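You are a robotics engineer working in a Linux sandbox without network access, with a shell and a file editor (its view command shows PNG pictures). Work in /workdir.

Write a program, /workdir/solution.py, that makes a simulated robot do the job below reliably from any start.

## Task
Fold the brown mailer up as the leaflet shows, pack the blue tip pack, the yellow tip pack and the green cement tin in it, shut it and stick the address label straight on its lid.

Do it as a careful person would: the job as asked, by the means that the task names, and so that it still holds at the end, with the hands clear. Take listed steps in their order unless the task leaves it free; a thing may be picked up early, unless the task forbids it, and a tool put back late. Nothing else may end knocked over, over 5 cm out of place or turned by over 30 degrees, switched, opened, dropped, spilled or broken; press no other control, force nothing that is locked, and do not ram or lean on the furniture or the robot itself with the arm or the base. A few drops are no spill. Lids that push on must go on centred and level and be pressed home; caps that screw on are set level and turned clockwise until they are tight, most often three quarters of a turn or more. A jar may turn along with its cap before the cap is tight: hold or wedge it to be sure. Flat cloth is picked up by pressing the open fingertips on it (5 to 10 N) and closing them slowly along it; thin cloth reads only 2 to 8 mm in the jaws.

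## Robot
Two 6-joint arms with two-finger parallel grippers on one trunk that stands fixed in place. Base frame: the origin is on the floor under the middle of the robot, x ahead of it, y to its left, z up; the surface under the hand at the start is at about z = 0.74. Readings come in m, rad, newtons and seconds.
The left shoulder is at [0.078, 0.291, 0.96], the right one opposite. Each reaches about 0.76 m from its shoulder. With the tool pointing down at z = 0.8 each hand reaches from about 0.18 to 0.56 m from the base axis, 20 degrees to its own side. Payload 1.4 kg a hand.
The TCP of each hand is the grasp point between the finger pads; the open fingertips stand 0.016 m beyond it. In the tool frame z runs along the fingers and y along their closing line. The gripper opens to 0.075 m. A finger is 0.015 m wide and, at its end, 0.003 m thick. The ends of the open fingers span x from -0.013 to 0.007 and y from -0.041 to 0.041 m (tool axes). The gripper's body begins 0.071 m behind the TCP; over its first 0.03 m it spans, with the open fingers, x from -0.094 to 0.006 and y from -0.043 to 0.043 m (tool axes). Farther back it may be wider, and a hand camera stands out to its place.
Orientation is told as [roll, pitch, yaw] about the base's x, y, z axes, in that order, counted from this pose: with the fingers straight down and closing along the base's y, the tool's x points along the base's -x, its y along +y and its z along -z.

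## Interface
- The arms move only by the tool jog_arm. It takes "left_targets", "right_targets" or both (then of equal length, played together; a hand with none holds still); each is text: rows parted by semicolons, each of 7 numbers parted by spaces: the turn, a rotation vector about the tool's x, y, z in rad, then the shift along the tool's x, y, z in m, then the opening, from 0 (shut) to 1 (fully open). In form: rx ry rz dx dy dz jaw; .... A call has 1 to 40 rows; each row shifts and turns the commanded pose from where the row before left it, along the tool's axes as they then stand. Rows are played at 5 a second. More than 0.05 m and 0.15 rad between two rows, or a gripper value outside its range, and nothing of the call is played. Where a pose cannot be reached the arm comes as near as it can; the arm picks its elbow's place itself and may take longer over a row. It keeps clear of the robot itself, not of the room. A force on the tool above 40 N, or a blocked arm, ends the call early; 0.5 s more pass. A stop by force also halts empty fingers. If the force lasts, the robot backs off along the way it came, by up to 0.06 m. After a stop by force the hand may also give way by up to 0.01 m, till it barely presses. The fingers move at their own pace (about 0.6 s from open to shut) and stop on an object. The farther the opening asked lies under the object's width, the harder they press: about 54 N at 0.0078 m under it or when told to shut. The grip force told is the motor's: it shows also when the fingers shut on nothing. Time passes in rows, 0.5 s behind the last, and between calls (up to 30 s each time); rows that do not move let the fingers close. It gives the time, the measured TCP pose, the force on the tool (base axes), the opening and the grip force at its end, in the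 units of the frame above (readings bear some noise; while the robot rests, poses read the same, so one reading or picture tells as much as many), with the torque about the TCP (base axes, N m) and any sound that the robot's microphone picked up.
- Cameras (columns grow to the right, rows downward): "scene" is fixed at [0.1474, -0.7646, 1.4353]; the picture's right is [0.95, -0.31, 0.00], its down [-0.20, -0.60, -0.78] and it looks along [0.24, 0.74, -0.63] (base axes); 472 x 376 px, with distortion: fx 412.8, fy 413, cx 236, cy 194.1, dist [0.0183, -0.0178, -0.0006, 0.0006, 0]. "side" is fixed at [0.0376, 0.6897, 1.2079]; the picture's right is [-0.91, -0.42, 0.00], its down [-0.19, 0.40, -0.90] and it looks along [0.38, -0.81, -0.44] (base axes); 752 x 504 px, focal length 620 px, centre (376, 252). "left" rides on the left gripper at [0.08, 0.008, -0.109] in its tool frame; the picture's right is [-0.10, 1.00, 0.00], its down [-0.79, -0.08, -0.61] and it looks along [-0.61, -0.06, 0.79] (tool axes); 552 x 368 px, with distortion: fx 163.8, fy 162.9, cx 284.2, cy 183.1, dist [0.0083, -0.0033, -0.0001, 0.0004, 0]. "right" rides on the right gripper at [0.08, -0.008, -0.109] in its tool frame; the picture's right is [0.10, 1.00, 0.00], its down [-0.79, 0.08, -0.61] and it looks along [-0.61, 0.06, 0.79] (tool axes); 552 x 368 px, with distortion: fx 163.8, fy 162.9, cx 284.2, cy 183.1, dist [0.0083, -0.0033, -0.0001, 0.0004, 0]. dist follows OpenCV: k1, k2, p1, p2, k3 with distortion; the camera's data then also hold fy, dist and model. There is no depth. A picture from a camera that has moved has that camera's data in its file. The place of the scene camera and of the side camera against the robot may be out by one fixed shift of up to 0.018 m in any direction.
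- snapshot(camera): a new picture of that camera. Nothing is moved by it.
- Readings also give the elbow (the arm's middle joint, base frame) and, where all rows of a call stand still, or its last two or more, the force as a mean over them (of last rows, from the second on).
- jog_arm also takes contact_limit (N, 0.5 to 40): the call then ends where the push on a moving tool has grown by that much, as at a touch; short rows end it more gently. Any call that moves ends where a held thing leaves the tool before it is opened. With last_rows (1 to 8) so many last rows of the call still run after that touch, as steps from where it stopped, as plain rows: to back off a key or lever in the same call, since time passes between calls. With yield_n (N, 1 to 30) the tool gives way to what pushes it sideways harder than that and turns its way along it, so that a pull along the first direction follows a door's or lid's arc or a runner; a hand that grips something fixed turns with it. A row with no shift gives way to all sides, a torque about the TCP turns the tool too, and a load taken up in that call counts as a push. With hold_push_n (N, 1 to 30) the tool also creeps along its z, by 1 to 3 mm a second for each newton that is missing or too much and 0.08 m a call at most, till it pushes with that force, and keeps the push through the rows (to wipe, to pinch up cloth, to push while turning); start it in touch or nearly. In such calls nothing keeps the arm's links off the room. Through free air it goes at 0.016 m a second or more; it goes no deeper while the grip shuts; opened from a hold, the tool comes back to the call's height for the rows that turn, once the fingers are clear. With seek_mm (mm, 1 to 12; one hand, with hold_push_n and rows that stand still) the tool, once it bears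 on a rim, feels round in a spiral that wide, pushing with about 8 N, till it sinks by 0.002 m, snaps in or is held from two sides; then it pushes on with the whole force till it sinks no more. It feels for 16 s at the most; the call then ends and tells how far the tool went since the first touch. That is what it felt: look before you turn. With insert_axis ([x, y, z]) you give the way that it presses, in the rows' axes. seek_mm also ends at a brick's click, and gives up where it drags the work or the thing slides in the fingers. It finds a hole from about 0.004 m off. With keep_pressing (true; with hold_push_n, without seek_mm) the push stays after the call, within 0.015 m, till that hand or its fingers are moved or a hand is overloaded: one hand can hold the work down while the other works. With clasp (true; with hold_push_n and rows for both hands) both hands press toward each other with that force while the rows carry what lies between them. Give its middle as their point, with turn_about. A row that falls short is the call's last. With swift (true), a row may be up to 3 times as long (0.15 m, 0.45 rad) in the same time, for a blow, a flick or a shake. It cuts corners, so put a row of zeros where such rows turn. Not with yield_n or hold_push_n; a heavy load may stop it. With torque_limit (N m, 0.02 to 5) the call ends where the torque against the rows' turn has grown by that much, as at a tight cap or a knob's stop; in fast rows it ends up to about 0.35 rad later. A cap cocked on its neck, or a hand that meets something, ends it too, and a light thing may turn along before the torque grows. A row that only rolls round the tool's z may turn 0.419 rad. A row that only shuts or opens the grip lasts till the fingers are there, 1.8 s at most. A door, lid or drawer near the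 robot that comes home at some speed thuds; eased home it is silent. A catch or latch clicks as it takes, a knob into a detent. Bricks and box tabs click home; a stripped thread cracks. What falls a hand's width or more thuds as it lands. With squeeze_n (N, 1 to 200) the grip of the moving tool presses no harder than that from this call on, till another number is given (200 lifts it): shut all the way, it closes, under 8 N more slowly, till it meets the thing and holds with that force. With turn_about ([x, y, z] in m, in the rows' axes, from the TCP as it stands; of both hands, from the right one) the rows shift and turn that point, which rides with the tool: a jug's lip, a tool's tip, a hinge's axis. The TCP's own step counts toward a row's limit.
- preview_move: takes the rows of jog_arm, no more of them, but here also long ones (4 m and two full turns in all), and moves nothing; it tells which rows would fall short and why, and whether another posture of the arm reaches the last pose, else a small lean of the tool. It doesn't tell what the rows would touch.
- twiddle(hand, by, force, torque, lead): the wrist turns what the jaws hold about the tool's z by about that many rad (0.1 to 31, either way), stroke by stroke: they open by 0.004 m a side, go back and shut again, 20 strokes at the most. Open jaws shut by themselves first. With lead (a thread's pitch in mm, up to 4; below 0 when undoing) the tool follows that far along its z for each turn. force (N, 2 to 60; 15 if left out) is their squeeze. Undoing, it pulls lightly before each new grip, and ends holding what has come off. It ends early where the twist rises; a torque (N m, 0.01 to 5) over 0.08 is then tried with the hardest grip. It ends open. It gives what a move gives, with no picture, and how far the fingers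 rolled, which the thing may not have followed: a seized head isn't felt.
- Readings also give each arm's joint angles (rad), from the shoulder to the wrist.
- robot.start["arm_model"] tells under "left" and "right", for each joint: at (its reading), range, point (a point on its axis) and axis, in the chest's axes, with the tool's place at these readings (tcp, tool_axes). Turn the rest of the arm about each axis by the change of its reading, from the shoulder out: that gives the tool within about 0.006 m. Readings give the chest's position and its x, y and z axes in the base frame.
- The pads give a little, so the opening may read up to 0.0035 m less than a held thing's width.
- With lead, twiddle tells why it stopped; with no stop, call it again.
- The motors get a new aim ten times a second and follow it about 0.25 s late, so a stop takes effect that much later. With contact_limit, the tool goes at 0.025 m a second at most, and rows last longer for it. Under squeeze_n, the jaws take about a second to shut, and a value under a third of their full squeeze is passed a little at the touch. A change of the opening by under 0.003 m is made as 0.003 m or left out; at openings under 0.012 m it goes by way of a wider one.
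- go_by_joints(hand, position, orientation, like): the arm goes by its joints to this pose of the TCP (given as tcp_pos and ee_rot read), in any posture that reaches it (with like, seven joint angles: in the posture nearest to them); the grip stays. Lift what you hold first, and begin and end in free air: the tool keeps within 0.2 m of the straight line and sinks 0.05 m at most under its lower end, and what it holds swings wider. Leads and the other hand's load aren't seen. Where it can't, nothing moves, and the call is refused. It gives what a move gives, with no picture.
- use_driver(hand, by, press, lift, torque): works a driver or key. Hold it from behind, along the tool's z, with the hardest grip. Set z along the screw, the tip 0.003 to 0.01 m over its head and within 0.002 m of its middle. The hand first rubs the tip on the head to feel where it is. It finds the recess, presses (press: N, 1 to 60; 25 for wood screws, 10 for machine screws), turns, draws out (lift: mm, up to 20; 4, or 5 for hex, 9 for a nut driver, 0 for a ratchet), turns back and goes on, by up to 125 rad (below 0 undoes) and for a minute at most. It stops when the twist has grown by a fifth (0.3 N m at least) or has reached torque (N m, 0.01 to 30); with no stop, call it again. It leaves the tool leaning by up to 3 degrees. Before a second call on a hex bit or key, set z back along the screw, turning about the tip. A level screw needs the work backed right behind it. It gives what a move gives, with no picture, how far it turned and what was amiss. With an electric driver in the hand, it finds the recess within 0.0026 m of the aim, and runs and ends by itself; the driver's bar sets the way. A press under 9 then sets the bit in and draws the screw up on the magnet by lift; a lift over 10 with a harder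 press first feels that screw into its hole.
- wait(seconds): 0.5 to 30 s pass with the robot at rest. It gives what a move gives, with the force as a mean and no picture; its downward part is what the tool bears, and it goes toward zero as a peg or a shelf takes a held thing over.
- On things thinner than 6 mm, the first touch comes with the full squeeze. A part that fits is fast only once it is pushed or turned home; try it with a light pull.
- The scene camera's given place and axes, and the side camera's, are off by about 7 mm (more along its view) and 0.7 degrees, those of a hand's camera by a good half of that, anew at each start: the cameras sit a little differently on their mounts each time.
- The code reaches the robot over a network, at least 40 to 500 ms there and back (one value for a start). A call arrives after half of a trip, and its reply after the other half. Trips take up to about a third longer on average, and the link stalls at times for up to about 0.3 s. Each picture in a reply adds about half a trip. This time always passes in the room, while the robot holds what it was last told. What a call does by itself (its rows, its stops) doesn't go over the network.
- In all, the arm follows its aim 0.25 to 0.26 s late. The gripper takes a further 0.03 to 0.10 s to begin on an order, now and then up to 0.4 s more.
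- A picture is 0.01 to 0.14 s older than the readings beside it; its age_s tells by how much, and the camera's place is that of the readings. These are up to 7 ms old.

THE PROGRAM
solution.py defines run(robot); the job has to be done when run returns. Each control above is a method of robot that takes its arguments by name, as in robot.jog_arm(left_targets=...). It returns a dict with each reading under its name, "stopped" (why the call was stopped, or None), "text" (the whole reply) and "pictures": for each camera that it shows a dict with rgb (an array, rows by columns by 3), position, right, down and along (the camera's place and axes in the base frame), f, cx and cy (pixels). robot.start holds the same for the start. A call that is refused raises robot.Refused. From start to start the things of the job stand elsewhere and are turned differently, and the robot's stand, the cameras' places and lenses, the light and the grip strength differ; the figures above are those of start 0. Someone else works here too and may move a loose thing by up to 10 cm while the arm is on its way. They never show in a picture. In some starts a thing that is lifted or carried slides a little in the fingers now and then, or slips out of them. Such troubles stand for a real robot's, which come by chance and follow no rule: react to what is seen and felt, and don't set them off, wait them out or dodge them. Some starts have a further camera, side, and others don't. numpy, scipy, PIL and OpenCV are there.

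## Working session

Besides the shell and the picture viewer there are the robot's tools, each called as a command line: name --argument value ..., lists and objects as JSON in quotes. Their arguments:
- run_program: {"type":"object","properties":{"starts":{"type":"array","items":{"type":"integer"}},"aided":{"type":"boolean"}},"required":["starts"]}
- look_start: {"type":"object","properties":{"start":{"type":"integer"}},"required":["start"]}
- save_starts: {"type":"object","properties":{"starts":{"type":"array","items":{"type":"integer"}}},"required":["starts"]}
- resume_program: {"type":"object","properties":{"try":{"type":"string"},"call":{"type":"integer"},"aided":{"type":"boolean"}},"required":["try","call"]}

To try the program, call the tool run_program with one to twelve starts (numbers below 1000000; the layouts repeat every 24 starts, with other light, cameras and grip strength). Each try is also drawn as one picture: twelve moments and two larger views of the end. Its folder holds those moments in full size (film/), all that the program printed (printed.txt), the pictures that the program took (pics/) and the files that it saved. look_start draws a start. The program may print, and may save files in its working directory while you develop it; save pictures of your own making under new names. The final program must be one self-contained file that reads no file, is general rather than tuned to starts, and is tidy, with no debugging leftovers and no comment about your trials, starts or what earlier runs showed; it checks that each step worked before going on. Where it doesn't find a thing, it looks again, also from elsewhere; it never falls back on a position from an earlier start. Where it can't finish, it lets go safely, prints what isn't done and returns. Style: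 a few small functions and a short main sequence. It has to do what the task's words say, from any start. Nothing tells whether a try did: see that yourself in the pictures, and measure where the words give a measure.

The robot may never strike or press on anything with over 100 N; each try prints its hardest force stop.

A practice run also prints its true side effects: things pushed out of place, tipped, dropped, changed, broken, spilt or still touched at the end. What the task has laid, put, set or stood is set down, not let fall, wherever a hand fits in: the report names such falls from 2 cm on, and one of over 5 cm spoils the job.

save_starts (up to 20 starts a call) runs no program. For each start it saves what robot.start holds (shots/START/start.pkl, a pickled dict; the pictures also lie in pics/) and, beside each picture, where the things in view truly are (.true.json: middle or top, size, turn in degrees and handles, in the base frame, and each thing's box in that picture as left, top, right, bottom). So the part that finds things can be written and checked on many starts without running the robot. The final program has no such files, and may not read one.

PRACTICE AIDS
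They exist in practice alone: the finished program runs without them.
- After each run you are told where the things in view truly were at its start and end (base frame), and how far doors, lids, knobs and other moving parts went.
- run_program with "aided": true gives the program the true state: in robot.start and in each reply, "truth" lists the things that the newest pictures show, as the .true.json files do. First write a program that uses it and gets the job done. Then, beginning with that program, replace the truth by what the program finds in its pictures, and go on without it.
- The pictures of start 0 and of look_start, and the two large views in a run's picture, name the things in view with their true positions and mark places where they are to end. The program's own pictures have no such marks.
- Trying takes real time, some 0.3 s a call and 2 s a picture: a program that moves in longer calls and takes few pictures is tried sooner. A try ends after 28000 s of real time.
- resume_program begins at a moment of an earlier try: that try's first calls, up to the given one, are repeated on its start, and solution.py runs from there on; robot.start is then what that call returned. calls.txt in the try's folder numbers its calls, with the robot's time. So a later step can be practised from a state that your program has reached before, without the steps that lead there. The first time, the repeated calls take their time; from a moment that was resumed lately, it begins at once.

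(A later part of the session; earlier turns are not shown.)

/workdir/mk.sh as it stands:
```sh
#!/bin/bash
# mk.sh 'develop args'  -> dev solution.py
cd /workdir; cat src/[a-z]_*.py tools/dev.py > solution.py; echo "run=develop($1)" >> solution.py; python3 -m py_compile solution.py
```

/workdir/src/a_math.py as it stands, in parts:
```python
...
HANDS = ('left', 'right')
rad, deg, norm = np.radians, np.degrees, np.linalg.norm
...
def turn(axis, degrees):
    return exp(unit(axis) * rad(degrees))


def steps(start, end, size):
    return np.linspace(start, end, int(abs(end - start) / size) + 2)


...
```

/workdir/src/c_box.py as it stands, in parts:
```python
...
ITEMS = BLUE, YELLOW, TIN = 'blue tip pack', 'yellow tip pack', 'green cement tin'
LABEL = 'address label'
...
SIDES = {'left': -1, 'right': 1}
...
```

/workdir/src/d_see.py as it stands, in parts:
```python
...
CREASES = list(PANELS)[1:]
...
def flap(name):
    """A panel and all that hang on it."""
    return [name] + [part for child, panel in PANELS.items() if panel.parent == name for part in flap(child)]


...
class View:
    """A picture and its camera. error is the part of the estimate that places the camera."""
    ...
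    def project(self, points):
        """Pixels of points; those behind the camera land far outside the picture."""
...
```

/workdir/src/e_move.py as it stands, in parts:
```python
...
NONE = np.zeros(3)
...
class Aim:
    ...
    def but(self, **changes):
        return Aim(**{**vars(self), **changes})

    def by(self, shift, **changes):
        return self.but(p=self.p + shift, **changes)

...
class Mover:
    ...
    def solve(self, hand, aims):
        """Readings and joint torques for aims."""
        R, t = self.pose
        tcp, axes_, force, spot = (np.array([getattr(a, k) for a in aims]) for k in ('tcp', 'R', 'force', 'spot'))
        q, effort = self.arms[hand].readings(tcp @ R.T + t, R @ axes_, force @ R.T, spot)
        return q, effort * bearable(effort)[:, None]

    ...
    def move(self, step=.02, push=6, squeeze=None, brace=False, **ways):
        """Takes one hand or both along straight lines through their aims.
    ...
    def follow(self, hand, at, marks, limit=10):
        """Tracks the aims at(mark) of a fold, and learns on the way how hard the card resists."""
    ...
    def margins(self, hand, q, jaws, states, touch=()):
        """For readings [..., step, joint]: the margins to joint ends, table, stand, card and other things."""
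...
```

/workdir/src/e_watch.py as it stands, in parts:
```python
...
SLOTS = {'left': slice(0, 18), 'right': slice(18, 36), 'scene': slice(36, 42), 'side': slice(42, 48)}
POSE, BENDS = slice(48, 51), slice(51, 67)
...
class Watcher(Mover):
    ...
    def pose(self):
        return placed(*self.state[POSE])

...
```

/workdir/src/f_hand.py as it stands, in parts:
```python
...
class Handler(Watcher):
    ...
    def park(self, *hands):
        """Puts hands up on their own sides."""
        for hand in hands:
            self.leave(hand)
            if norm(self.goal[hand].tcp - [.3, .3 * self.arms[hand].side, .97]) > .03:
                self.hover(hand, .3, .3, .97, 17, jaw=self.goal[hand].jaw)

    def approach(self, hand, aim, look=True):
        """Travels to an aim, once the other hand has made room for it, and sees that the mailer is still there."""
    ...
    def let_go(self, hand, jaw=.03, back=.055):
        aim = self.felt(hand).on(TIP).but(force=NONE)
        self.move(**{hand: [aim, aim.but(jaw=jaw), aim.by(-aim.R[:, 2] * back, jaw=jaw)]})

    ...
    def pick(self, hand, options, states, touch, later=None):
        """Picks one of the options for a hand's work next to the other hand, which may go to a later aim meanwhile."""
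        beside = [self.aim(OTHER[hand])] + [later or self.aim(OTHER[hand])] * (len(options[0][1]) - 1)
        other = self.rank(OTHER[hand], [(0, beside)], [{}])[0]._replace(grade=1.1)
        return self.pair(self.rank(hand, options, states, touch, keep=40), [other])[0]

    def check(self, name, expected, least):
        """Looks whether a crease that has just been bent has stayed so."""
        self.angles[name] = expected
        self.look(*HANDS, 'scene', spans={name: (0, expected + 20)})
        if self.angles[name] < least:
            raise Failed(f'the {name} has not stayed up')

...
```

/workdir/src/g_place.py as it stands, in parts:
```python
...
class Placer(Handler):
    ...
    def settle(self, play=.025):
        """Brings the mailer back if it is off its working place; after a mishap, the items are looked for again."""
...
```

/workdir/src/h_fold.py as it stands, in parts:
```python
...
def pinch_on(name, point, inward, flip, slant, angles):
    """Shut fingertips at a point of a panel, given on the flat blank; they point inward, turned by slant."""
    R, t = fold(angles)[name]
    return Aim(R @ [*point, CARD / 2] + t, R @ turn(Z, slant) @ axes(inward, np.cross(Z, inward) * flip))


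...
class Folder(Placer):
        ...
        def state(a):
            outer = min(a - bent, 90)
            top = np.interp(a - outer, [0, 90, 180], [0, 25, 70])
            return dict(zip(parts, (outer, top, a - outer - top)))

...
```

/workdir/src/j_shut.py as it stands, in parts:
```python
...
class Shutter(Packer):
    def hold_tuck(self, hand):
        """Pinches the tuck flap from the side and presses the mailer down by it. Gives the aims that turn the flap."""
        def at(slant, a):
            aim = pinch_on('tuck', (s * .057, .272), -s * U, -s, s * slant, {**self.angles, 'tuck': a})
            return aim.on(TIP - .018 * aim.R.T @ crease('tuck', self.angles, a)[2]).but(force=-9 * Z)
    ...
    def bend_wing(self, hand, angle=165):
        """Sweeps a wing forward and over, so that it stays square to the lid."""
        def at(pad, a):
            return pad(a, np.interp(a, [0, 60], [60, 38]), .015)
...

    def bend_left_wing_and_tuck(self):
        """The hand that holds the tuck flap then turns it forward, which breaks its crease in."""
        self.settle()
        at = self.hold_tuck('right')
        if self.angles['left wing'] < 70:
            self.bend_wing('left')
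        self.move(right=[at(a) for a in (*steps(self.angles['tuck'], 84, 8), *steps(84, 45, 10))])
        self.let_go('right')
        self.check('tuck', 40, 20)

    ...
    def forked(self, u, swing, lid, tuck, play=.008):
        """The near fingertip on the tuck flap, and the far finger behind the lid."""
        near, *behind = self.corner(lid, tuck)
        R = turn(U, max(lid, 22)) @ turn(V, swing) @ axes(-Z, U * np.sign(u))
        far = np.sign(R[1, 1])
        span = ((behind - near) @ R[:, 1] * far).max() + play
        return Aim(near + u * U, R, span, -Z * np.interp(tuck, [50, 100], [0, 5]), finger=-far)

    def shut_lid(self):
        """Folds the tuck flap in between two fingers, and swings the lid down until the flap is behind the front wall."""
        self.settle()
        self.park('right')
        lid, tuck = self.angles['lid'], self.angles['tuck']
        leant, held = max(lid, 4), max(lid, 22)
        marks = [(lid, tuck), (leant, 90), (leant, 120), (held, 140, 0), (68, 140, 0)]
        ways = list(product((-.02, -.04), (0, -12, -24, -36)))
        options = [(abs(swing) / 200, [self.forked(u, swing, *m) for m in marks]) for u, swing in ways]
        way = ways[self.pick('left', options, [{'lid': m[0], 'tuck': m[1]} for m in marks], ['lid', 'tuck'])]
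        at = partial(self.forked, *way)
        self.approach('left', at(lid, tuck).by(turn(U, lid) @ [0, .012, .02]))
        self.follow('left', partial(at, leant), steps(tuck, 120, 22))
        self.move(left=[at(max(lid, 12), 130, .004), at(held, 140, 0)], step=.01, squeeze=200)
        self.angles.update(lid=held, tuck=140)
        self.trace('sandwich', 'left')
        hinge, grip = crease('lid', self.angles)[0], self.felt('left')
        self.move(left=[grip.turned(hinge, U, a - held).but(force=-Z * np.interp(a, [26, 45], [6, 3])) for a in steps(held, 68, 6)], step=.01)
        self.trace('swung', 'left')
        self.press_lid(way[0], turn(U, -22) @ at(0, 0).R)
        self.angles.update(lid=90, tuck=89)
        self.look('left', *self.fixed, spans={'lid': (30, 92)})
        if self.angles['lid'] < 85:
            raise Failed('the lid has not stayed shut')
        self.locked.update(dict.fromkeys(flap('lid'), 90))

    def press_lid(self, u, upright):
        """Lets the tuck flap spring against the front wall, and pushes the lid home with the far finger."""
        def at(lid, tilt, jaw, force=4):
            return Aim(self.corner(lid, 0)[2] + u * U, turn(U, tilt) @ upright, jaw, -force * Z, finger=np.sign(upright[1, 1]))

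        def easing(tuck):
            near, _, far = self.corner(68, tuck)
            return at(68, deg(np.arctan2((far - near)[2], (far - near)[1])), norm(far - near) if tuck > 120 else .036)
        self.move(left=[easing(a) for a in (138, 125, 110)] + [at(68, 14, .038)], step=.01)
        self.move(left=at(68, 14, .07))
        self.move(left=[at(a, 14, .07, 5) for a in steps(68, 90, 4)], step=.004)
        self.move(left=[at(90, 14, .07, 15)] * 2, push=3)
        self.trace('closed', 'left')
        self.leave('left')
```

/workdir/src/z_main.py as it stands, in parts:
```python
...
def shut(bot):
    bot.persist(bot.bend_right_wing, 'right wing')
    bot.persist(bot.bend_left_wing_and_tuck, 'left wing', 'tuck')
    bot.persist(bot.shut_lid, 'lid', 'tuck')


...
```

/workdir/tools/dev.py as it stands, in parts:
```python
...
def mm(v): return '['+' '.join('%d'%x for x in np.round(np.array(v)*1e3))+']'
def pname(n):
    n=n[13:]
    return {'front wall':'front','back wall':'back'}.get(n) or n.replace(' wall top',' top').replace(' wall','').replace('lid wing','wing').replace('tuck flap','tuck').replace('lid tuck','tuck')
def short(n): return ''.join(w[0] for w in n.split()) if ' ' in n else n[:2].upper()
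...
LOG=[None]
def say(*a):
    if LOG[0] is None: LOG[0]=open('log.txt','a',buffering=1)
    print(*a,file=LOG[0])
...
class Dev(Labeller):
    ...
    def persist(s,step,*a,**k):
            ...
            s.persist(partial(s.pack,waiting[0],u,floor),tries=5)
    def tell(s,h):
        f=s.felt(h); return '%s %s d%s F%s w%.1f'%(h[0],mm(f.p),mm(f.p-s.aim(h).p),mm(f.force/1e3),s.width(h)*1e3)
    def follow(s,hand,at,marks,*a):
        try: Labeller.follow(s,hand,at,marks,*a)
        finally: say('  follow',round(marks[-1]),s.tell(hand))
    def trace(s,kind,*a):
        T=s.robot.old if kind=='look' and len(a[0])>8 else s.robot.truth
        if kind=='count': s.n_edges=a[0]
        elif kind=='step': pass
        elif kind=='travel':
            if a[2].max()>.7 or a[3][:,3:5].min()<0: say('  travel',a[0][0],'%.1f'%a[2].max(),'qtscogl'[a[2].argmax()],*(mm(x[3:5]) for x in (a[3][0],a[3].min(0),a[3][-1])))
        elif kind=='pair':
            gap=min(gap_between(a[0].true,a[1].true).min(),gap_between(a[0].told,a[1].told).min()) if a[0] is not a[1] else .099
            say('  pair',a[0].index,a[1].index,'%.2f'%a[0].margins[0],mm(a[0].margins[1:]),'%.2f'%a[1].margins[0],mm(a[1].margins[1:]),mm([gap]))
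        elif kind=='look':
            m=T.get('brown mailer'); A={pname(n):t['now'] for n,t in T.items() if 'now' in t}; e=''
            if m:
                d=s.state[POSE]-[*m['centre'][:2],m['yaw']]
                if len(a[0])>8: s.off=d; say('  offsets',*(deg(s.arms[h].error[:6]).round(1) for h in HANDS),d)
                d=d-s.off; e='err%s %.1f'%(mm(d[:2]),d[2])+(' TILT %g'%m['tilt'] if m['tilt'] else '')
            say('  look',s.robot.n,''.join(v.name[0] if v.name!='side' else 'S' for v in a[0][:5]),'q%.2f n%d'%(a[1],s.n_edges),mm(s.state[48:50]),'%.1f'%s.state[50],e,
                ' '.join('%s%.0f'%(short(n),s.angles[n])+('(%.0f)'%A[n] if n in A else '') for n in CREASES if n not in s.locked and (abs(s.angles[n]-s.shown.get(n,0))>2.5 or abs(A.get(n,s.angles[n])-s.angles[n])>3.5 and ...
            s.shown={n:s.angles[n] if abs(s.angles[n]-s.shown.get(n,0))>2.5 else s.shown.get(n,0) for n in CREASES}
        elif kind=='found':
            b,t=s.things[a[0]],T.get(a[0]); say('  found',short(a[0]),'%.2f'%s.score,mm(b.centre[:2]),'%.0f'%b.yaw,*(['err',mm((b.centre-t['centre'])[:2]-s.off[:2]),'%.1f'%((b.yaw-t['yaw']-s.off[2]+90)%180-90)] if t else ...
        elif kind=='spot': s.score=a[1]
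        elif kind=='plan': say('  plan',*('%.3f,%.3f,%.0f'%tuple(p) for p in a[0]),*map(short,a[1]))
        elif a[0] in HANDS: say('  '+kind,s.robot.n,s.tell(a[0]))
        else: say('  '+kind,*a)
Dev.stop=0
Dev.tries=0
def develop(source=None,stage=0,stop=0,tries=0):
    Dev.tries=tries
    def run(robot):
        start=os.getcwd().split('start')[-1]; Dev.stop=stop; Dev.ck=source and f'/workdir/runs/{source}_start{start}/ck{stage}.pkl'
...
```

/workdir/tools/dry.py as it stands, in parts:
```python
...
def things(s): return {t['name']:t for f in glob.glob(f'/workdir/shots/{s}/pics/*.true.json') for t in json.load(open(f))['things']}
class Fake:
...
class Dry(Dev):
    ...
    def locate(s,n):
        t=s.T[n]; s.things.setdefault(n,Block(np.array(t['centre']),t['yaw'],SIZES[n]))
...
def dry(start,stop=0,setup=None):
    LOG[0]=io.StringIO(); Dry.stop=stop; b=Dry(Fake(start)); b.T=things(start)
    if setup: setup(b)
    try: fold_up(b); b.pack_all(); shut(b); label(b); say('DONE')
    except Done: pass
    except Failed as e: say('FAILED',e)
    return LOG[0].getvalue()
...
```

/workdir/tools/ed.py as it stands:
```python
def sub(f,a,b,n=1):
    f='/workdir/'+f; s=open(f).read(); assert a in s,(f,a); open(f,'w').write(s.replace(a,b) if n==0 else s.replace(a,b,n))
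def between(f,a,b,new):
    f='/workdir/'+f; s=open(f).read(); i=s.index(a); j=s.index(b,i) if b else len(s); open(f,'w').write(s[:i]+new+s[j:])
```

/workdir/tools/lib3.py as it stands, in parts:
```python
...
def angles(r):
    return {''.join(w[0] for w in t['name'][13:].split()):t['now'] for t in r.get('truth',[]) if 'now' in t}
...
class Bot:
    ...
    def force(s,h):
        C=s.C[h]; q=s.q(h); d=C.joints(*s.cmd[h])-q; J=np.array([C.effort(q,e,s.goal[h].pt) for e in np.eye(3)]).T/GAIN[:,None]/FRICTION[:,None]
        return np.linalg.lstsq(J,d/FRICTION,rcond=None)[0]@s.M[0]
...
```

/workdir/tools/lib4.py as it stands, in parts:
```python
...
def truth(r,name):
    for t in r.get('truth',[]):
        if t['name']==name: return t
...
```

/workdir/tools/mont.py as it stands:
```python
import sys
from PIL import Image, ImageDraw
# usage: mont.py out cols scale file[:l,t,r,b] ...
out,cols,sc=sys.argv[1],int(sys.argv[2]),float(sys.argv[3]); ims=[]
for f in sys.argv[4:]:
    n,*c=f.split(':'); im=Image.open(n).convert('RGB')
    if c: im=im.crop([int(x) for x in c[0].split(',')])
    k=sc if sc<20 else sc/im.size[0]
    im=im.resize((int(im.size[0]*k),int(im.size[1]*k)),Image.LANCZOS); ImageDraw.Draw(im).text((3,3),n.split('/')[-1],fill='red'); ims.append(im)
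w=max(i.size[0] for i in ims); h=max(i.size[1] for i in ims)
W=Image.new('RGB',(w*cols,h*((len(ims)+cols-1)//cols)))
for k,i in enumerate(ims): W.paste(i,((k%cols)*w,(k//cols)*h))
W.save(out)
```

```bash
cd /workdir && tail -n +13 runs/095_start11/log.txt
```

```text
== 14 pack yellow tip pack call 381 t 623.0
  found ytp 0.39 [545 286] 167 err [-6 1] 1.4
  found ytp 0.48 [545 283] 166 err [-6 -2] -0.2
  pinch 388 l [-281 133 4] d[1 -3 -3] F[0 0 1] w49.0
  look 391 l q0.97 n199 [410 -4] -89.0 err[-8 -4] -0.0 
  pinch 391 l [-204 -36 100] d[-2 -4 -5] F[0 0 2] w49.0
  look 393 l q0.96 n165 [412 -1] -88.9 err[-6 -1] 0.1 
  down 394 l [-35 -9 7] d[-1 -7 -3] F[0 1 -3] w49.0
  inside yellow tip pack 714
== 15 pack green cement tin call 397 t 652.8
  found gct 0.30 [626 178] 0 err [-6 -6] -66.0
  found gct 0.44 [596 229] 0 err [-8 -5] -64.0
  FAILED 407 the green cement tin has moved
  look 413 lrsS q0.87 n766 [410 -3] -88.9 err[-8 -3] 0.1 
  look 417 lrsS q0.88 n765 [410 -3] -88.9 err[-8 -3] 0.1 
  inside green cement tin 0
  found gct 0.22 [598 226] 0 err [-6 -8] -64.0
  found gct 0.41 [600 232] 0 err [-4 -2] -64.0
  pinch 426 l [-231 192 4] d[1 -2 -3] F[0 0 0] w54.9
  look 429 l q0.98 n196 [410 -4] -89.1 err[-8 -4] -0.1 
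  pinch 429 l [-204 -38 98] d[-3 -5 -7] F[0 -1 4] w54.9
  look 431 l q0.97 n195 [412 -1] -88.8 err[-6 -1] 0.2 
  down 432 l [-4 -9 25] d[-4 -7 -3] F[0 1 -2] w54.9
  inside green cement tin 1872
== 16 bend_right_wing call 435 t 702.8
  look 437 ls q0.94 n317 [410 -2] -89.0 err[-8 -2] 0.0 
  pair 2 0 0.17 [186 242 20 166] 0.48 [236 123 182 235] [323]
  look 439 l q0.88 n126 [408 -5] -88.9 err[-10 -5] 0.1 
  pinch 440 l [-57 53 212] d[0 -1 -6] F[0 0 0] w2.1
  pair 3 0 0.41 [90 96 17 94] 0.16 [186 244 -4 164] [72]
  look 443 r q0.86 n131 [411 -4] -88.7 err[-7 -4] 0.3 
  follow 165 r [40 43 136] d[0 -1 -3] F[0 0 2] w29.5
  over 452 r [40 43 136] d[0 -1 -3] F[0 0 2] w29.5
  look 456 lrs q0.87 n391 [410 -1] -88.9 err[-8 -1] 0.1 rw87(86)
== 17 bend_left_wing_and_tuck call 457 t 736.3
  pair 1 0 0.15 [88 107 6 107] 0.32 [218 244 21 164] [154]
  look 459 r q0.90 n105 [408 0] -88.5 err[-9 0] 0.5 
  pinch 460 r [57 55 210] d[0 -2 -7] F[-1 1 1] w2.1
  pair 11 0 0.36 [89 87 17 246] 0.26 [167 250 -4 154] [68]
  look 463 l q0.81 n137 [408 -4] -89.1 err[-9 -4] -0.1 
  follow 165 l [-39 35 128] d[1 -8 -11] F[-1 -1 1] w30.0
  over 472 l [-39 35 128] d[1 -8 -11] F[-1 -1 1] w30.0
  look 476 lrs q0.89 n385 [409 -4] -88.7 err[-8 -3] -0.7 lw82(83)
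  look 481 lrs q0.95 n415 [407 -5] -87.8 err[-8 -3] -0.8 TU32(34)
== 18 shut_lid call 481 t 778.8
  pair 4 0 0.43 [82 22 8 255] 0.47 [236 123 181 235] [150]
  look 484 l q0.90 n157 [407 -2] -87.0 err[-8 0] -0.0 
  follow 120 l [-41 15 176] d[-1 -5 11] F[0 2 -8] w43.5
  sandwich 490 l [-44 -9 139] d[-4 -14 -4] F[0 2 -6] w25.1
  swung 491 l [-46 -38 77] d[-2 -3 5] F[1 4 -5] w24.5
  closed 495 l [-57 -71 27] d[-17 -46 -50] F[0 2 1] w69.9
  look 499 lsS q0.11 n428 [452 -28] -78.6 err[-33 -13] 16.4 LI39(54) TU89(34) lw83(89)
  FAILED 499 the lid has not stayed shut
  look 505 lrsS q0.97 n727 [477 -17] -95.3 err[-8 -2] -0.3 LI54 TU34(34) lw83(89)
  look 509 lrsS q0.96 n683 [477 -17] -95.4 err[-8 -2] -0.4 lw83(89)
  travel r 0.1 q [180 235] [-7 157] [-7 194]
  look 511 r q0.96 n161 [480 -11] -97.2 err[-9 -6] -0.2 LI58(57) lw83(89)
  pinch 512 r [101 -14 47] d[6 -4 -3] F[-1 1 0] w0.0
  FAILED 512 the right hand missed its grip
GAVE UP
```

```bash
cd /workdir; cut -c1-200 runs/084_start11/printed.txt | tail -n 22; grep -n "def shut_lid" -B22 -A48 runs/084_start11/solution.py | cut -c1-220 | sed 's/^[0-9]*[-:]//' | sed -n 1,75p; ls runs/095_start11/film
```

```text
  ([0.421, -0.002, 0.741], -90.0, 0)
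pick left 4 [0.451 0.079 0.026 0.009] 0.178 0.16
fork (np.float64(-0.04), np.int64(0))
 follow 120 l [-39, 19, 164] d[1, 1, -1] F[0.0, 1.9, -6.5]
 l=5.8 t=128.9 
sandwich 0.0251 l [-37, 1, 146] d[3, -1, 4] F[-0.2, 0.8, -6.9]
 l=20.9 t=138.4 
swung 0.0255 l [-37, -35, 79] d[0, -1, -5] F[0.8, 0.7, -1.2]
 lw=88.9 l=71.7 rw=88.9 t=136.6 ([0.421, -0.002, 0.742], -90.0, 0)
upright l [-36, -24, 97] d[4, -3, -8] F[-0.5, -0.4, -2.2]
 l=74.5 t=101.7 ([0.422, -0.004, 0.741], -90.0, 0)
opened l [-38, -23, 97] d[2, -2, -9] F[-0.3, -0.6, -1.8]
  ([0.415, -0.002, 0.741], -87.0, 0)
closed l [-37, -27, 74] d[3, 0, -1] F[-0.2, 0.4, -5.1] 0
 l=91.4 t=88.3 
closed l [-37, -26, 73] d[3, 1, -2] F[-0.1, -0.1, -9.4] 0
  
closed l [-36, -26, 74] d[4, 1, -1] F[-0.2, 0.0, -22.1] 0
  
  
CK r 439
        self.trace('wing', at.args[0].args[2:])
        behind = at(start).by(-up * .008)
        self.approach(hand, behind.by(out * .045))
        self.move(**{hand: [behind, at(start)]}, step=.012)
        self.follow(hand, at, steps(start, angle, 22), 12); self.look(hand, pose=False)
        self.move(**{hand: [at(a) for a in steps(angle, 85, 10)] + [at(85).by(out * .008 + up * .04)]}, brace=True)
        self.angles[name] = 86

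    def corner(self, lid, tuck):
        """Where the near fingertip bears on the tuck flap, the lid's front corner, and where the far tip bears on the lid."""
        crest, _, way, inside = crease('tuck', {**self.angles, 'lid': lid}, tuck)
        along, under = crease('lid', self.angles, lid)[2:]
        return crest + way * .035 - inside * CARD / 2, crest - under * CARD / 2, crest - along * .027 - under * CARD / 2

    def forked(self, u, swing, lid, tuck, tilt, play=.008):
        """The near fingertip on the tuck flap, and the far finger behind the lid."""
        near, *behind = self.corner(lid, tuck)
        R = turn(U, tilt) @ turn(V, swing) @ axes(-Z, U * np.sign(u))
        far = np.sign(R[1, 1])
        span = ((behind - near) @ R[:, 1] * far).max() + play
        return Aim(near + u * U, R, span, -Z * np.interp(tuck, [50, 100], [0, 5]), finger=-far)

    def shut_lid(self, hand):
        """Folds the tuck flap in between two fingers, and swings the lid down until the flap is behind the front wall."""
        start = self.angles['tuck']
        marks = [(0, start, 22), (4, 90, 22), (4, 120, 22), (22, 140, 22, 0), (68, 140, 68, 0)]
        ways = list(product(SIDES[hand] * np.array([.02, .04]), SIDES[hand] * np.array([0, 12, 24, 36])))
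        options = [(abs(swing) / 200, [self.forked(u, swing, *m) for m in marks]) for u, swing in ways]
        way = ways[self.pick(hand, options, [{'lid': m[0], 'tuck': m[1]} for m in marks], ['lid', 'tuck'])]
        at = partial(self.forked, *way)
        self.trace('fork', at.args)
        self.approach(hand, at(*marks[0]).by(Z * .02 + V * .012))
        self.follow(hand, lambda a: at(4, a, 22), steps(start, 120, 22)); self.look(hand, 'side', pose=False)
        self.move(**{hand: [at(12, 130, 22, .004), at(*marks[3])]}, step=.01, squeeze=200)
        self.angles.update(lid=22, tuck=140)
        self.trace('sandwich', self.last[hand + '_width'], self.tell(hand)); self.look(hand, 'side')
        hinge, held, lid = crease('lid', self.angles)[0], self.felt(hand), self.angles['lid']
        self.move(**{hand: [held.turned(hinge, U, a - lid).but(force=-Z * np.interp(a, [26, 45], [6, 3])) for a in steps(lid, 68, 6)]}, step=.01)
        self.angles['lid'] = 68
        self.trace('swung', self.last[hand + '_width'], self.tell(hand)); self.look(hand, 'side')
        self.press_lid(hand, way[0], at(0, 0, 0).R)

    def press_lid(self, hand, u, upright):
        """Lets the tuck flap spring against the front wall, and pushes the lid home with the far finger."""
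        def at(lid, tilt, jaw, force=4):
            return Aim(self.corner(lid, 0)[2] + u * U, turn(U, tilt) @ upright, jaw, -force * Z, finger=np.sign(upright[1, 1]))

        def easing(tuck):
            near, _, far = self.corner(68, tuck)
            return at(68, deg(np.arctan2((far - near)[2], (far - near)[1])), norm(far - near) if tuck > 120 else .036)
        self.move(**{hand: [easing(a) for a in (138, 125, 110)] + [at(68, 14, .038)]}, step=.01); self.trace('upright', self.tell(hand)); self.look(hand, 'side', pose=False)
        self.move(**{hand: at(68, 14, .07)})
        self.trace('opened', self.tell(hand)); self.look(hand, 'side', 'scene', pose=False)
        self.clicks = 0
        self.move(**{hand: [at(a, 14, .07, 5) for a in steps(68, 90, 4)]}, step=.004)
        self.trace('closed', self.tell(hand), self.clicks); self.look(hand, 'side', pose=False)
        for f in 10, 22:
            self.move(**{hand: [at(90, 14, .07, f)] * 2}, push=3)
            self.trace('closed', self.tell(hand), self.clicks); self.look(hand, 'side', pose=False)
        self.move(**{hand: [at(90, 14, .07, 0), at(90, 14, .07, 0).by(Z * .06)]})


NEAR=[(abs(u+.03)*2,(u,v)) for u,v in product((-.07,-.05,-.03),(-.035,-.015))]
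def s_drag(b): b.drag(-90,(.418,0)); b.look('scene')
def s_ear(b): b.pry('right','right front ear',[(0,-.012),(.05,0)],NEAR,42); D(b,right_front_ear=17)
def s_start(b):
    b.start_front('right',NEAR); b.look('right','side'); D(b,front=20)
    if b.angles['front']<10: raise Failed('flat')
def s_over(b): b.verbose=True; b.overbend('right','front',[(abs(u)*2,u) for u in(-.07,-.05,-.03,.03,.05,.07)],ON_BASE,148); b.look('right','side','scene'); b.verbose=False
def s_fe(b):
    for h in 'right','left': b.turn_ear(h); b.look(h,'side')
00_583s.png
01_600s.png
02_624s.png
03_633s.png
04_658s.png
05_668s.png
06_673s.png
07_703s.png
08_769s.png
09_779s.png
10_824s.png
11_832s.png
```

```bash
cd /workdir && cat > /tmp/e.py <<'E'
from ed import *
sub('tools/dev.py',"        elif a[0] in HANDS: say('  '+kind,s.robot.n,s.tell(a[0]))\n","""        elif a[0] in HANDS: say('  '+kind,s.robot.n,s.tell(a[0]),s.glance(kind))
""")
sub('tools/dev.py',"s.tell(hand))\n    def trace","s.tell(hand),s.glance('follow'))\n    def trace")
sub('tools/dev.py',"    def tell(s,h):","""    def glance(s,kind):
        if not s.peek: return ''
        s.robot.truth={}; os.makedirs('peek',exist_ok=True)
        for c in s.fixed[::-1][:s.peek]:
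            s.robot.n+=1; r=s.robot.r.snapshot(camera=c); p=r['pictures'][c]; s.robot.truth.update({t['name']:t for t in r.get('truth',[])})
            v=View(c,p,s.state[SLOTS[c]]); x,y=v.project(s.pose[1]+Z*.08).astype(int); k=int(.19*v.f/norm(v.position-s.pose[1]))
            cv2.imwrite('peek/%03d_%s.png'%(s.robot.n,kind),cv2.resize(cv2.getRectSubPix(p['rgb'][...,::-1].copy(),(2*k,2*k),(int(x),int(y))),(360,360),interpolation=cv2.INTER_CUBIC))
        T=s.robot.truth; m=T.get('brown mailer'); A={pname(n):t['now'] for n,t in T.items() if 'now' in t}
        return '| '+(m and '%s %.0f tilt%g '%(mm(m['centre']),m['yaw'],m['tilt']) or '')+' '.join('%s%.0f'%(short(n),a) for n,a in A.items() if n not in s.locked and abs(a)>2.5)
    def tell(s,h):""")
sub('tools/dev.py',"Dev.tries=0\ndef develop(source=None,stage=0,stop=0,tries=0):\n    Dev.tries=tries\n","Dev.tries=Dev.peek=0\ndef develop(source=None,stage=0,stop=0,tries=0,peek=0):\n    Dev.tries,Dev.peek=tries,peek\n")
sub('src/j_shut.py',"""        self.move(left=at(68, 14, .07))
""","""        self.trace('upright', 'left')
        self.move(left=at(68, 14, .07))
        self.trace('opened', 'left')
""")
E
PYTHONPATH=tools python3 /tmp/e.py && ./mk.sh "source='095',stage=17,tries=1,peek=1,stop=18"
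```

```text
(no output)
```

resume_program --try "095_start11" --call 481 --aided true

```text
start 11: the program ran to its end; ended at 814 s after 24 calls; force stops 0; side effects: none; picture: runs/096_start11/film.png
truly, at the start (base frame, m): brown mailer middle [0.421, -0.001, 0.741], turned -98.0 degrees; blue tip pack middle [0.369, 0.274, 0.749], turned -116.0 degrees; brown mailer inside top [0.425, -0.001, 0.743], turned -98.0 degrees; yellow tip pack middle [0.551, 0.285, 0.749], turned 166.0 degrees; green cement tin middle [0.632, 0.184, 0.748], turned 66.0 degrees; address label middle [0.54, -0.367, 0.815], turned -99.0 degrees; brown mailer right front ear middle [0.313, -0.107, 0.741], turned to -0.0 degrees (shut 90.0, open 0.0); brown mailer right outer wall middle [0.402, -0.135, 0.741], turned to -0.0 degrees (shut 90.0, open 0.0); brown mailer right wall top middle [0.396, -0.174, 0.741], turned to 0.0 degrees (shut 90.0, open 0.0); brown mailer right inner wall middle [0.391, -0.213, 0.741], turned to 0.0 degrees (shut 90.0, open 0.0); brown mailer front wall middle [0.329, 0.012, 0.741], turned to -0.0 degrees (shut 90.0, open 0.0); brown mailer right back ear middle [0.495, -0.133, 0.741], turned to 0.0 degrees (shut 90.0, open 0.0); brown mailer back wall middle [0.513, -0.014, 0.741], turned to -0.0 degrees (shut 90.0, open 0.0); brown mailer left front ear middle [0.347, 0.131, 0.741], turned to -0.0 degrees (shut 90.0, open 0.0); brown mailer right lid wing middle [0.587, -0.139, 0.741], turned to 0.0 degrees (shut 90.0, open 0.0); brown mailer left outer wall middle [0.439, 0.133, 0.741], turned to -0.0 degrees (shut 90.0, open 0.0)
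truly, at the end (base frame, m): brown mailer middle [0.487, -0.011, 0.741], turned -94.0 degrees; blue tip pack middle [0.472, -0.044, 0.752], turned 176.0 degrees; brown mailer inside top [0.491, -0.012, 0.743], turned -94.0 degrees; yellow tip pack middle [0.48, 0.027, 0.752], turned 177.0 degrees; green cement tin middle [0.47, -0.005, 0.769], turned 60.0 degrees; address label middle [0.54, -0.367, 0.815], turned -99.0 degrees; brown mailer tuck flap middle [0.423, -0.007, 0.882], turned to 33.6 degrees (shut 90.0, open 0.0); brown mailer front wall middle [0.431, -0.007, 0.778], turned to 90.7 degrees (shut 90.0, open 0.0); brown mailer left front ear middle [0.463, 0.086, 0.776], turned to 89.5 degrees (shut 90.0, open 0.0); brown mailer left lid wing middle [0.49, 0.076, 0.825], turned to 88.5 degrees (shut 90.0, open 0.0); brown mailer lid middle [0.499, -0.012, 0.847], turned to 53.4 degrees (shut 90.0, open 0.0); brown mailer left wall top middle [0.494, 0.083, 0.815], turned to 89.2 degrees (shut 90.0, open 0.0); brown mailer left inner wall middle [0.493, 0.08, 0.779], turned to 90.3 degrees (shut 90.0, open 0.0); brown mailer left outer wall middle [0.494, 0.087, 0.778], turned to 89.6 degrees (shut 90.0, open 0.0); brown mailer right lid wing middle [0.477, -0.099, 0.825], turned to 88.5 degrees (shut 90.0, open 0.0); brown mailer right wall top middle [0.48, -0.106, 0.815], turned to 88.5 degrees (shut 90.0, open 0.0)
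truly, parts that move: brown mailer right front ear turns from 90 (shut) to 0 (open) degrees: -0 at the start, -0 to 89.8 on the way, 89.5 at the end; brown mailer right outer wall turns from 90 (shut) to 0 (open) degrees: -0 at the start, -0 to 90.2 on the way, 89.6 at the end; brown mailer right wall top turns from 90 (shut) to 0 (open) degrees: 0 at the start, 0 to 89.9 on the way, 88.5 at the end; brown mailer right inner wall turns from 90 (shut) to 0 (open) degrees: 0 at the start, 0 to 90.9 on the way, 90.9 at the end; brown mailer front wall turns from 90 (shut) to 0 (open) degrees: -0 at the start, -0 to 91 on the way, 90.7 at the end; brown mailer right back ear turns from 90 (shut) to 0 (open) degrees: 0 at the start, 0 to 0 on the way, 0 at the end; brown mailer back wall turns from 90 (shut) to 0 (open) degrees: -0 at the start, -0 to 91.1 on the way, 91 at the end; brown mailer left front ear turns from 90 (shut) to 0 (open) degrees: -0 at the start, -0 to 89.5 on the way, 89.5 at the end
FAILED at stage 18 the lid has not stayed shut
```

```bash
cd /workdir && cat runs/096_start11/log.txt; python3 tools/mont.py v/m.png 3 1 runs/096_start11/peek/*.png
```

```text
== 18 shut_lid call 481 t 779.4
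  pair 4 0 0.43 [82 22 8 255] 0.47 [236 123 181 235] [150]
  look 484 l q0.91 n158 [407 -2] -87.0 err[-8 0] -0.0 
  follow 120 l [-42 14 175] d[-2 -7 10] F[0 3 -9] w43.5 | [415 -2 741] -87 tilt0 TU34 LI24 lw86 rw86
  sandwich 491 l [-44 -8 144] d[-4 -13 0] F[0 2 -6] w25.3 | [438 0 741] -90 tilt0 TU34 LI56 lw89 rw89
  swung 493 l [-46 -43 72] d[-2 -5 -4] F[0 3 -3] w24.9 | [440 0 741] -91 tilt0 TU41 LI86 lw89 rw89
  upright 495 l [-45 -30 92] d[-5 -12 -16] F[0 0 1] w38.8 | [444 -1 741] -90 tilt0 TU35 LI80 lw89 rw89
  opened 497 l [-45 -29 90] d[-5 -10 -17] F[0 0 1] w69.5 | [450 -1 741] -92 tilt0 TU34 LI79 lw89 rw89
  closed 500 l [-56 -69 26] d[-16 -44 -51] F[0 2 2] w69.5 | [451 -1 741] -92 tilt0 TU47 lw89 LI86 rw89
  look 505 lsS q0.24 n455 [468 -14] -86.4 err[-19 -3] 7.6 LI43(53) TU89(34) lw83(88) rw85(88)
  FAILED 505 the lid has not stayed shut
GAVE UP
```

View /workdir/v/m.png

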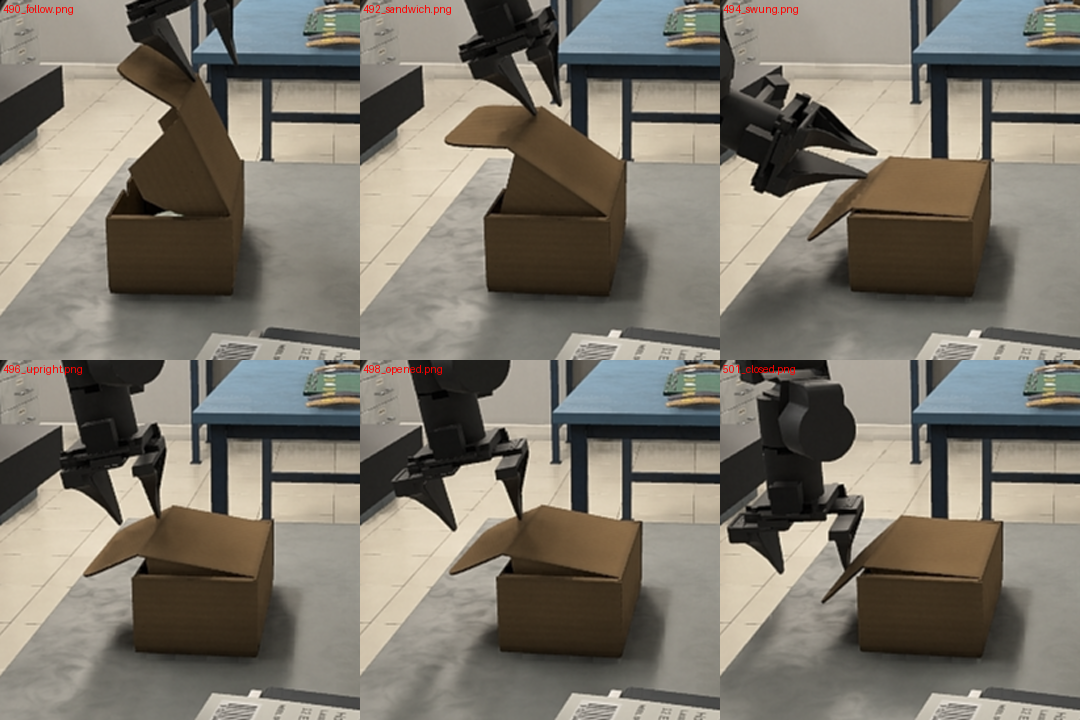

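```bash
cd /workdir && cat > /tmp/s.py <<'E'
import sys; sys.argv=['x']; __name__='m'
exec(open('/workdir/tools/dry.py').read())
LOG[0]=io.StringIO(); b=Dry(Fake(11)); b.T=things(11)
for n in (LABEL,*ITEMS): b.locate(n)
for n in ITEMS: del b.things[n]
b.angles.update({n:89.6 for n in CREASES if n not in flap('lid')}); b.angles.update({'left wing':86,'right wing':86})
for x,y,yaw in (.41,0,-90),(.45,0,-90),(.41,.05,-90):
  b.state[POSE]=x,y,yaw; print(x,y,yaw)
  for hand in ['right']:
    s=SIDES[hand]
    for flip in 1,-1:
      for slant in -20,0,20,40,60,90:
        out=''
        for a in range(0,151,10):
            ang={**b.angles,'tuck':a,'lid':-8*min(a/80,1)}
            aim=pinch_on('tuck',(s*.057,.272+.018*(slant>70)),-s*U,-s*flip,s*slant,ang)
            q=b.solve(hand,[aim])[0]; m=b.margins(hand,q[None],np.zeros((1,1)),[ang],['tuck'])[0,0]
            arm=b.arms[hand]; k=np.minimum(q[0]-arm.low,arm.high-q[0]).argmin()+1
            out+=str(k) if m[0]<.03 else 'c' if m[3]<-.004 else 's' if m[2]<0 else '.'
        print(' ',hand,flip,'%3d'%slant,out)
E
python3 /tmp/s.py
```

```text
0.41 0 -90
  right 1 -20 444444444444444c
  right 1   0 66666666.ccccccc
  right 1  20 ...........44444
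  right 1  40 ..........444444
  right 1  60 ..........444444
  right 1  90 4666666...444444
  right -1 -20 44444444444444cc
  right -1   0 ...........44466
  right -1  20 ..........444444
  right -1  40 ..........444444
  right -1  60 ..........444444
  right -1  90 44........444444
0.45 0 -90
  right 1 -20 4444444444444444
  right 1   0 66666666.ccccccc
  right 1  20 ...........c4444
  right 1  40 ..........444444
  right 1  60 ..........444444
  right 1  90 44666.....444444
  right -1 -20 444444444444444c
  right -1   0 ...........cc666
  right -1  20 ..........444444
  right -1  40 ..........444444
  right -1  60 4.........444444
  right -1  90 34.........44444
0.41 0.05 -90
  right 1 -20 4444444444444ccc
  right 1   0 66666666.ccccccc
  right 1  20 6666.......44444
  right 1  40 ..........444444
  right 1  60 ..........444444
  right 1  90 46666666..444444
  right -1 -20 4444444444446666
  right -1   0 ...........c4666
  right -1  20 ..........444444
  right -1  40 ..........444444
  right -1  60 ..........444444
  right -1  90 344........44444
```

```bash
cd /workdir && cat > /tmp/e.py <<'E'
from ed import *
between('src/j_shut.py','    def bend_left_wing_and_tuck','    def corner','''    def turn_tuck(self):
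        """The right hand holds the tuck flap while the left wing is bent, then turns it forward and keeps it so."""
        at = self.hold_tuck('right')
        if self.angles['left wing'] < 70:
            self.bend_wing('left')
        self.move(right=[at(a) for a in steps(self.angles['tuck'], 84, 8)])
        self.check('tuck', 74, 58)

''')
between('src/j_shut.py','    def shut_lid','        self.follow(','''    def shut_lid(self):
        """Folds the tuck flap in between two fingers, and swings the lid down until the flap is behind the front wall."""
        self.settle()
        self.park('right')
        if self.angles['tuck'] < 60:
            self.turn_tuck()
        lid, tuck = self.angles['lid'], self.angles['tuck']
        leant, held = max(lid, 4), max(lid, 22)
        marks = [(lid, tuck), (leant, 90), (leant, 120), (held, 140, 0), (68, 140, 0)]
        ways = list(product((-.02, -.04, -.055), (0, -12, -24, -36)))
        options = [(abs(swing) / 200, [self.forked(u, swing, *m) for m in marks]) for u, swing in ways]
        aside = self.aim('right').by(U * .2)
        way = ways[self.pick('left', options, [{'lid': m[0], 'tuck': m[1]} for m in marks], ['lid', 'tuck'], aside)]
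        at = partial(self.forked, *way)
        self.approach('left', at(lid, tuck, .014).by(turn(U, lid) @ [0, .004, .03]))
        self.move(left=[at(lid, tuck, .014).by(Z * .006, force=NONE), at(lid, tuck, .012).but(force=-2 * Z)], step=.008)
        self.trace('landed', 'left')
        if self.goal['right'].force.any():
            self.let_go('right', .014, .08)
            self.park('right')
''')
sub('src/z_main.py',"""    bot.persist(bot.bend_left_wing_and_tuck, 'left wing', 'tuck')
    bot.persist(bot.shut_lid, 'lid', 'tuck')
""","""    bot.persist(bot.shut_lid, 'lid', 'tuck', 'left wing')
""")
E
PYTHONPATH=tools python3 /tmp/e.py && ./mk.sh "source='095',stage=16,tries=1,peek=1" && python3 - <<'E'
import sys; sys.argv=['x']; __name__='m'
exec(open('/workdir/tools/dry.py').read())
L=dry(11,17); print(L[L.index('== 17'):])
E
```

```text
== 17 shut_lid call 288 t 0.0
  pair 1 0 0.15 [88 105 6 116] 0.31 [232 250 25 165] [153]
  pair 11 0 0.39 [90 94 18 246] 0.19 [167 249 -4 156] [68]
  follow 165 l [-40 43 138] d[0 0 0] F[0 0 0] w75.0 
  over 302 l [-40 43 138] d[0 0 0] F[0 0 0] w75.0 
  pair 8 0 0.51 [78 23 9 259] 0.10 [88 105 -1 67] [70]
  landed 306 l [-55 24 195] d[0 0 0] F[0 0 -2] w75.0 
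  follow 120 l [-55 20 166] d[0 0 0] F[0 0 -5] w75.0 
  sandwich 312 l [-55 4 144] d[0 0 0] F[0 0 -5] w75.0 
  swung 313 l [-55 -29 85] d[0 0 0] F[0 0 -3] w75.0 
  upright 314 l [-55 -18 108] d[0 0 0] F[0 0 -4] w75.0 
  opened 315 l [-55 -18 108] d[0 0 0] F[0 0 -4] w75.0 
  closed 317 l [-55 -25 77] d[0 0 0] F[0 0 -15] w75.0 
```

```bash
cd /workdir && cat > /tmp/e.py <<'E'
from ed import *
sub('src/j_shut.py',"aside = self.aim('right').by(U * .2)","aside = self.aim('right').by(U * .15 * self.goal['right'].force.any())")
E
PYTHONPATH=tools python3 /tmp/e.py && ./mk.sh "source='095',stage=16,tries=1,peek=1"
```

```text
(no output)
```

resume_program --try "095_start11" --call 457 --aided true

```text
start 11: the program ran to its end; ended at 867 s after 82 calls; force stops 0; side effects: parcel label is still touched; picture: runs/097_start11/film.png
truly, at the start (base frame, m): brown mailer middle [0.421, -0.001, 0.741], turned -98.0 degrees; blue tip pack middle [0.369, 0.274, 0.749], turned -116.0 degrees; brown mailer inside top [0.425, -0.001, 0.743], turned -98.0 degrees; yellow tip pack middle [0.551, 0.285, 0.749], turned 166.0 degrees; green cement tin middle [0.632, 0.184, 0.748], turned 66.0 degrees; address label middle [0.54, -0.367, 0.815], turned -99.0 degrees; brown mailer right front ear middle [0.313, -0.107, 0.741], turned to -0.0 degrees (shut 90.0, open 0.0); brown mailer right outer wall middle [0.402, -0.135, 0.741], turned to -0.0 degrees (shut 90.0, open 0.0); brown mailer right wall top middle [0.396, -0.174, 0.741], turned to 0.0 degrees (shut 90.0, open 0.0); brown mailer right inner wall middle [0.391, -0.213, 0.741], turned to 0.0 degrees (shut 90.0, open 0.0); brown mailer front wall middle [0.329, 0.012, 0.741], turned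 to -0.0 degrees (shut 90.0, open 0.0); brown mailer right back ear middle [0.495, -0.133, 0.741], turned to 0.0 degrees (shut 90.0, open 0.0); brown mailer back wall middle [0.513, -0.014, 0.741], turned to -0.0 degrees (shut 90.0, open 0.0); brown mailer left front ear middle [0.347, 0.131, 0.741], turned to -0.0 degrees (shut 90.0, open 0.0); brown mailer right lid wing middle [0.587, -0.139, 0.741], turned to 0.0 degrees (shut 90.0, open 0.0); brown mailer left outer wall middle [0.439, 0.133, 0.741], turned to -0.0 degrees (shut 90.0, open 0.0)
truly, at the end (base frame, m): address label middle [0.543, -0.365, 0.823], turned -99.0 degrees; label feeder middle [0.565, -0.371, 0.777], turned -99.0 degrees; dauber brush middle [0.495, -0.58, 0.778], turned 90.0 degrees; white dye bottle middle [0.385, -0.58, 0.782], turned -90.0 degrees; brown mailer right wall top middle [0.426, -0.093, 0.815], turned to 88.6 degrees (shut 90.0, open 0.0); brown mailer right outer wall middle [0.426, -0.096, 0.778], turned to 89.6 degrees (shut 90.0, open 0.0); brown mailer right inner wall middle [0.426, -0.089, 0.779], turned to 90.8 degrees (shut 90.0, open 0.0); brown mailer right lid wing middle [0.428, -0.085, 0.786], turned to 89.2 degrees (shut 90.0, open 0.0); brown mailer left wall top middle [0.421, 0.098, 0.815], turned to 89.3 degrees (shut 90.0, open 0.0); brown mailer left outer wall middle [0.421, 0.101, 0.778], turned to 89.6 degrees (shut 90.0, open 0.0); brown mailer left lid wing middle [0.423, 0.09, 0.786], turned to 89.2 degrees (shut 90.0, open 0.0); brown mailer left inner wall middle [0.421, 0.094, 0.779], turned to 90.1 degrees (shut 90.0, open 0.0); brown polish tin middle [0.385, -0.67, 0.757], turned 90.0 degrees; yellow cloth middle [0.716, -0.621, 0.755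], its own corners [[0.645, -0.527, 0.741], [0.641, -0.683, 0.741], [0.816, -0.7, 0.741], [0.78, -0.513, 0.741]], 36% lying open; brown mailer lid middle [0.424, 0.002, 0.813], turned to 90.6 degrees (shut 90.0, open 0.0); brown mailer back wall middle [0.48, 0.004, 0.778], turned to 91.0 degrees (shut 90.0, open 0.0)
truly, parts that move: brown mailer right front ear turns from 90 (shut) to 0 (open) degrees: -0 at the start, -0 to 89.8 on the way, 89.5 at the end; brown mailer right outer wall turns from 90 (shut) to 0 (open) degrees: -0 at the start, -0 to 90.2 on the way, 89.6 at the end; brown mailer right wall top turns from 90 (shut) to 0 (open) degrees: 0 at the start, 0 to 89.9 on the way, 88.6 at the end; brown mailer right inner wall turns from 90 (shut) to 0 (open) degrees: 0 at the start, 0 to 90.8 on the way, 90.8 at the end; brown mailer front wall turns from 90 (shut) to 0 (open) degrees: -0 at the start, -0 to 89.5 on the way, 89.4 at the end; brown mailer right back ear turns from 90 (shut) to 0 (open) degrees: 0 at the start, 0 to 0 on the way, 0 at the end; brown mailer back wall turns from 90 (shut) to 0 (open) degrees: -0 at the start, -0 to 91.1 on the way, 91 at the end; brown mailer left front ear turns from 90 (shut) to 0 (open) degrees: -0 at the start, -0 to 89.5 on the way, 89.5 at the end
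FAILED at stage 19 the right hand missed its grip
```

```bash
cd /workdir && cat runs/097_start11/log.txt
```

```text
== 17 shut_lid call 457 t 736.3
  pair 1 0 0.15 [88 107 6 107] 0.32 [218 244 21 164] [154]
  look 460 r q0.90 n97 [407 1] -89.0 err[-10 1] 0.0 
  pinch 461 r [58 55 211] d[1 -1 -7] F[0 1 1] w2.1 | [417 0 741] -89 tilt0 rw86
  pair 11 0 0.36 [89 88 17 245] 0.24 [167 248 -4 156] [68]
  look 465 l q0.82 n137 [408 -4] -89.6 err[-9 -4] -0.6 
  follow 165 l [-40 34 127] d[-1 -9 -11] F[0 1 0] w30.0 | [417 0 741] -89 tilt0 lw159 rw86
  over 475 l [-40 34 127] d[-1 -9 -11] F[0 1 0] w30.0 | [417 0 741] -89 tilt0 lw159 rw86
  look 480 lrs q0.90 n386 [409 -3] -89.1 err[-8 -3] -0.1 lw83(84)
  look 484 lrs q0.74 n330 [404 -6] -85.8 err[-8 -3] -0.8 LI1(11) TU88(73)
  pair 8 0 0.48 [82 23 8 257] 0.12 [86 103 -5 63] [64]
  look 488 lsS q0.48 n261 [401 -6] -85.3 err[-11 -3] -0.3 LI1(11) TU88(73)
  landed 489 l [-56 18 188] d[-1 -1 2] F[0 1 -3] w43.9 | [412 -3 742] -85 tilt0 TU73 rw86 lw84 LI11
  follow 120 l [-57 16 168] d[-2 -4 3] F[0 2 -7] w43.9 | [412 -4 741] -86 tilt0 TU116 lw84 LI8 rw86
  sandwich 496 l [-56 5 141] d[-1 1 -2] F[0 -1 -4] w23.8 | [411 -4 741] -85 tilt0 lw84 TU144 LI22 rw86
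  swung 498 l [-55 -29 78] d[0 -2 -6] F[0 1 -2] w24.3 | [407 -4 741] -84 tilt0 lw89 TU146 LI71 rw89
  upright 500 l [-57 -23 97] d[-2 -4 -11] F[0 -1 0] w37.6 | [403 -4 741] -84 tilt0 lw89 TU103 LI73 rw89
  opened 502 l [-56 -22 96] d[-1 -3 -11] F[0 -2 0] w69.7 | [399 -3 741] -82 tilt0 lw89 TU103 LI73 rw89
  closed 505 l [-53 -25 73] d[2 0 -3] F[0 -1 -13] w69.9 | [399 -3 741] -82 tilt0 lw89 TU88 LI91 rw89
  look 510 lsS q0.95 n370 [391 -6] -81.8 err[-8 -3] 0.2 LI90(91) lw84(89) rw85(89)
== 18 present_lid call 510 t 817.0
  found al 0.75 [530 -371] -99 err [-10 -4] -0.4
  pair 0 0 0.21 [55 110 135 81] 0.21 [55 110 135 81] [99]
  lift 1 25
  pair 89 22 0.77 [101 185 7 188] 0.93 [101 156 7 146] [40]
  look 516 l q0.81 n77 [390 -7] -82.7  
  look 519 r q0.80 n129 [389 -6] -81.9  
  look 527 lrs q0.97 n355 [416 0] -88.7  
== 19 stick_label call 527 t 845.4
  found al 0.77 [531 -371] -100 err [-9 -4] -0.6
  pair 0 0 0.22 [55 112 151 82] 0.22 [55 112 151 82] [99]
  lift 1 25
  found al 0.78 [533 -370] -100 err [-7 -3] -1.1
  pinch 538 r [364 54 91] d[3 0 7] F[0 0 -1] w0.0 | 
  FAILED 539 the right hand missed its grip
GAVE UP
```

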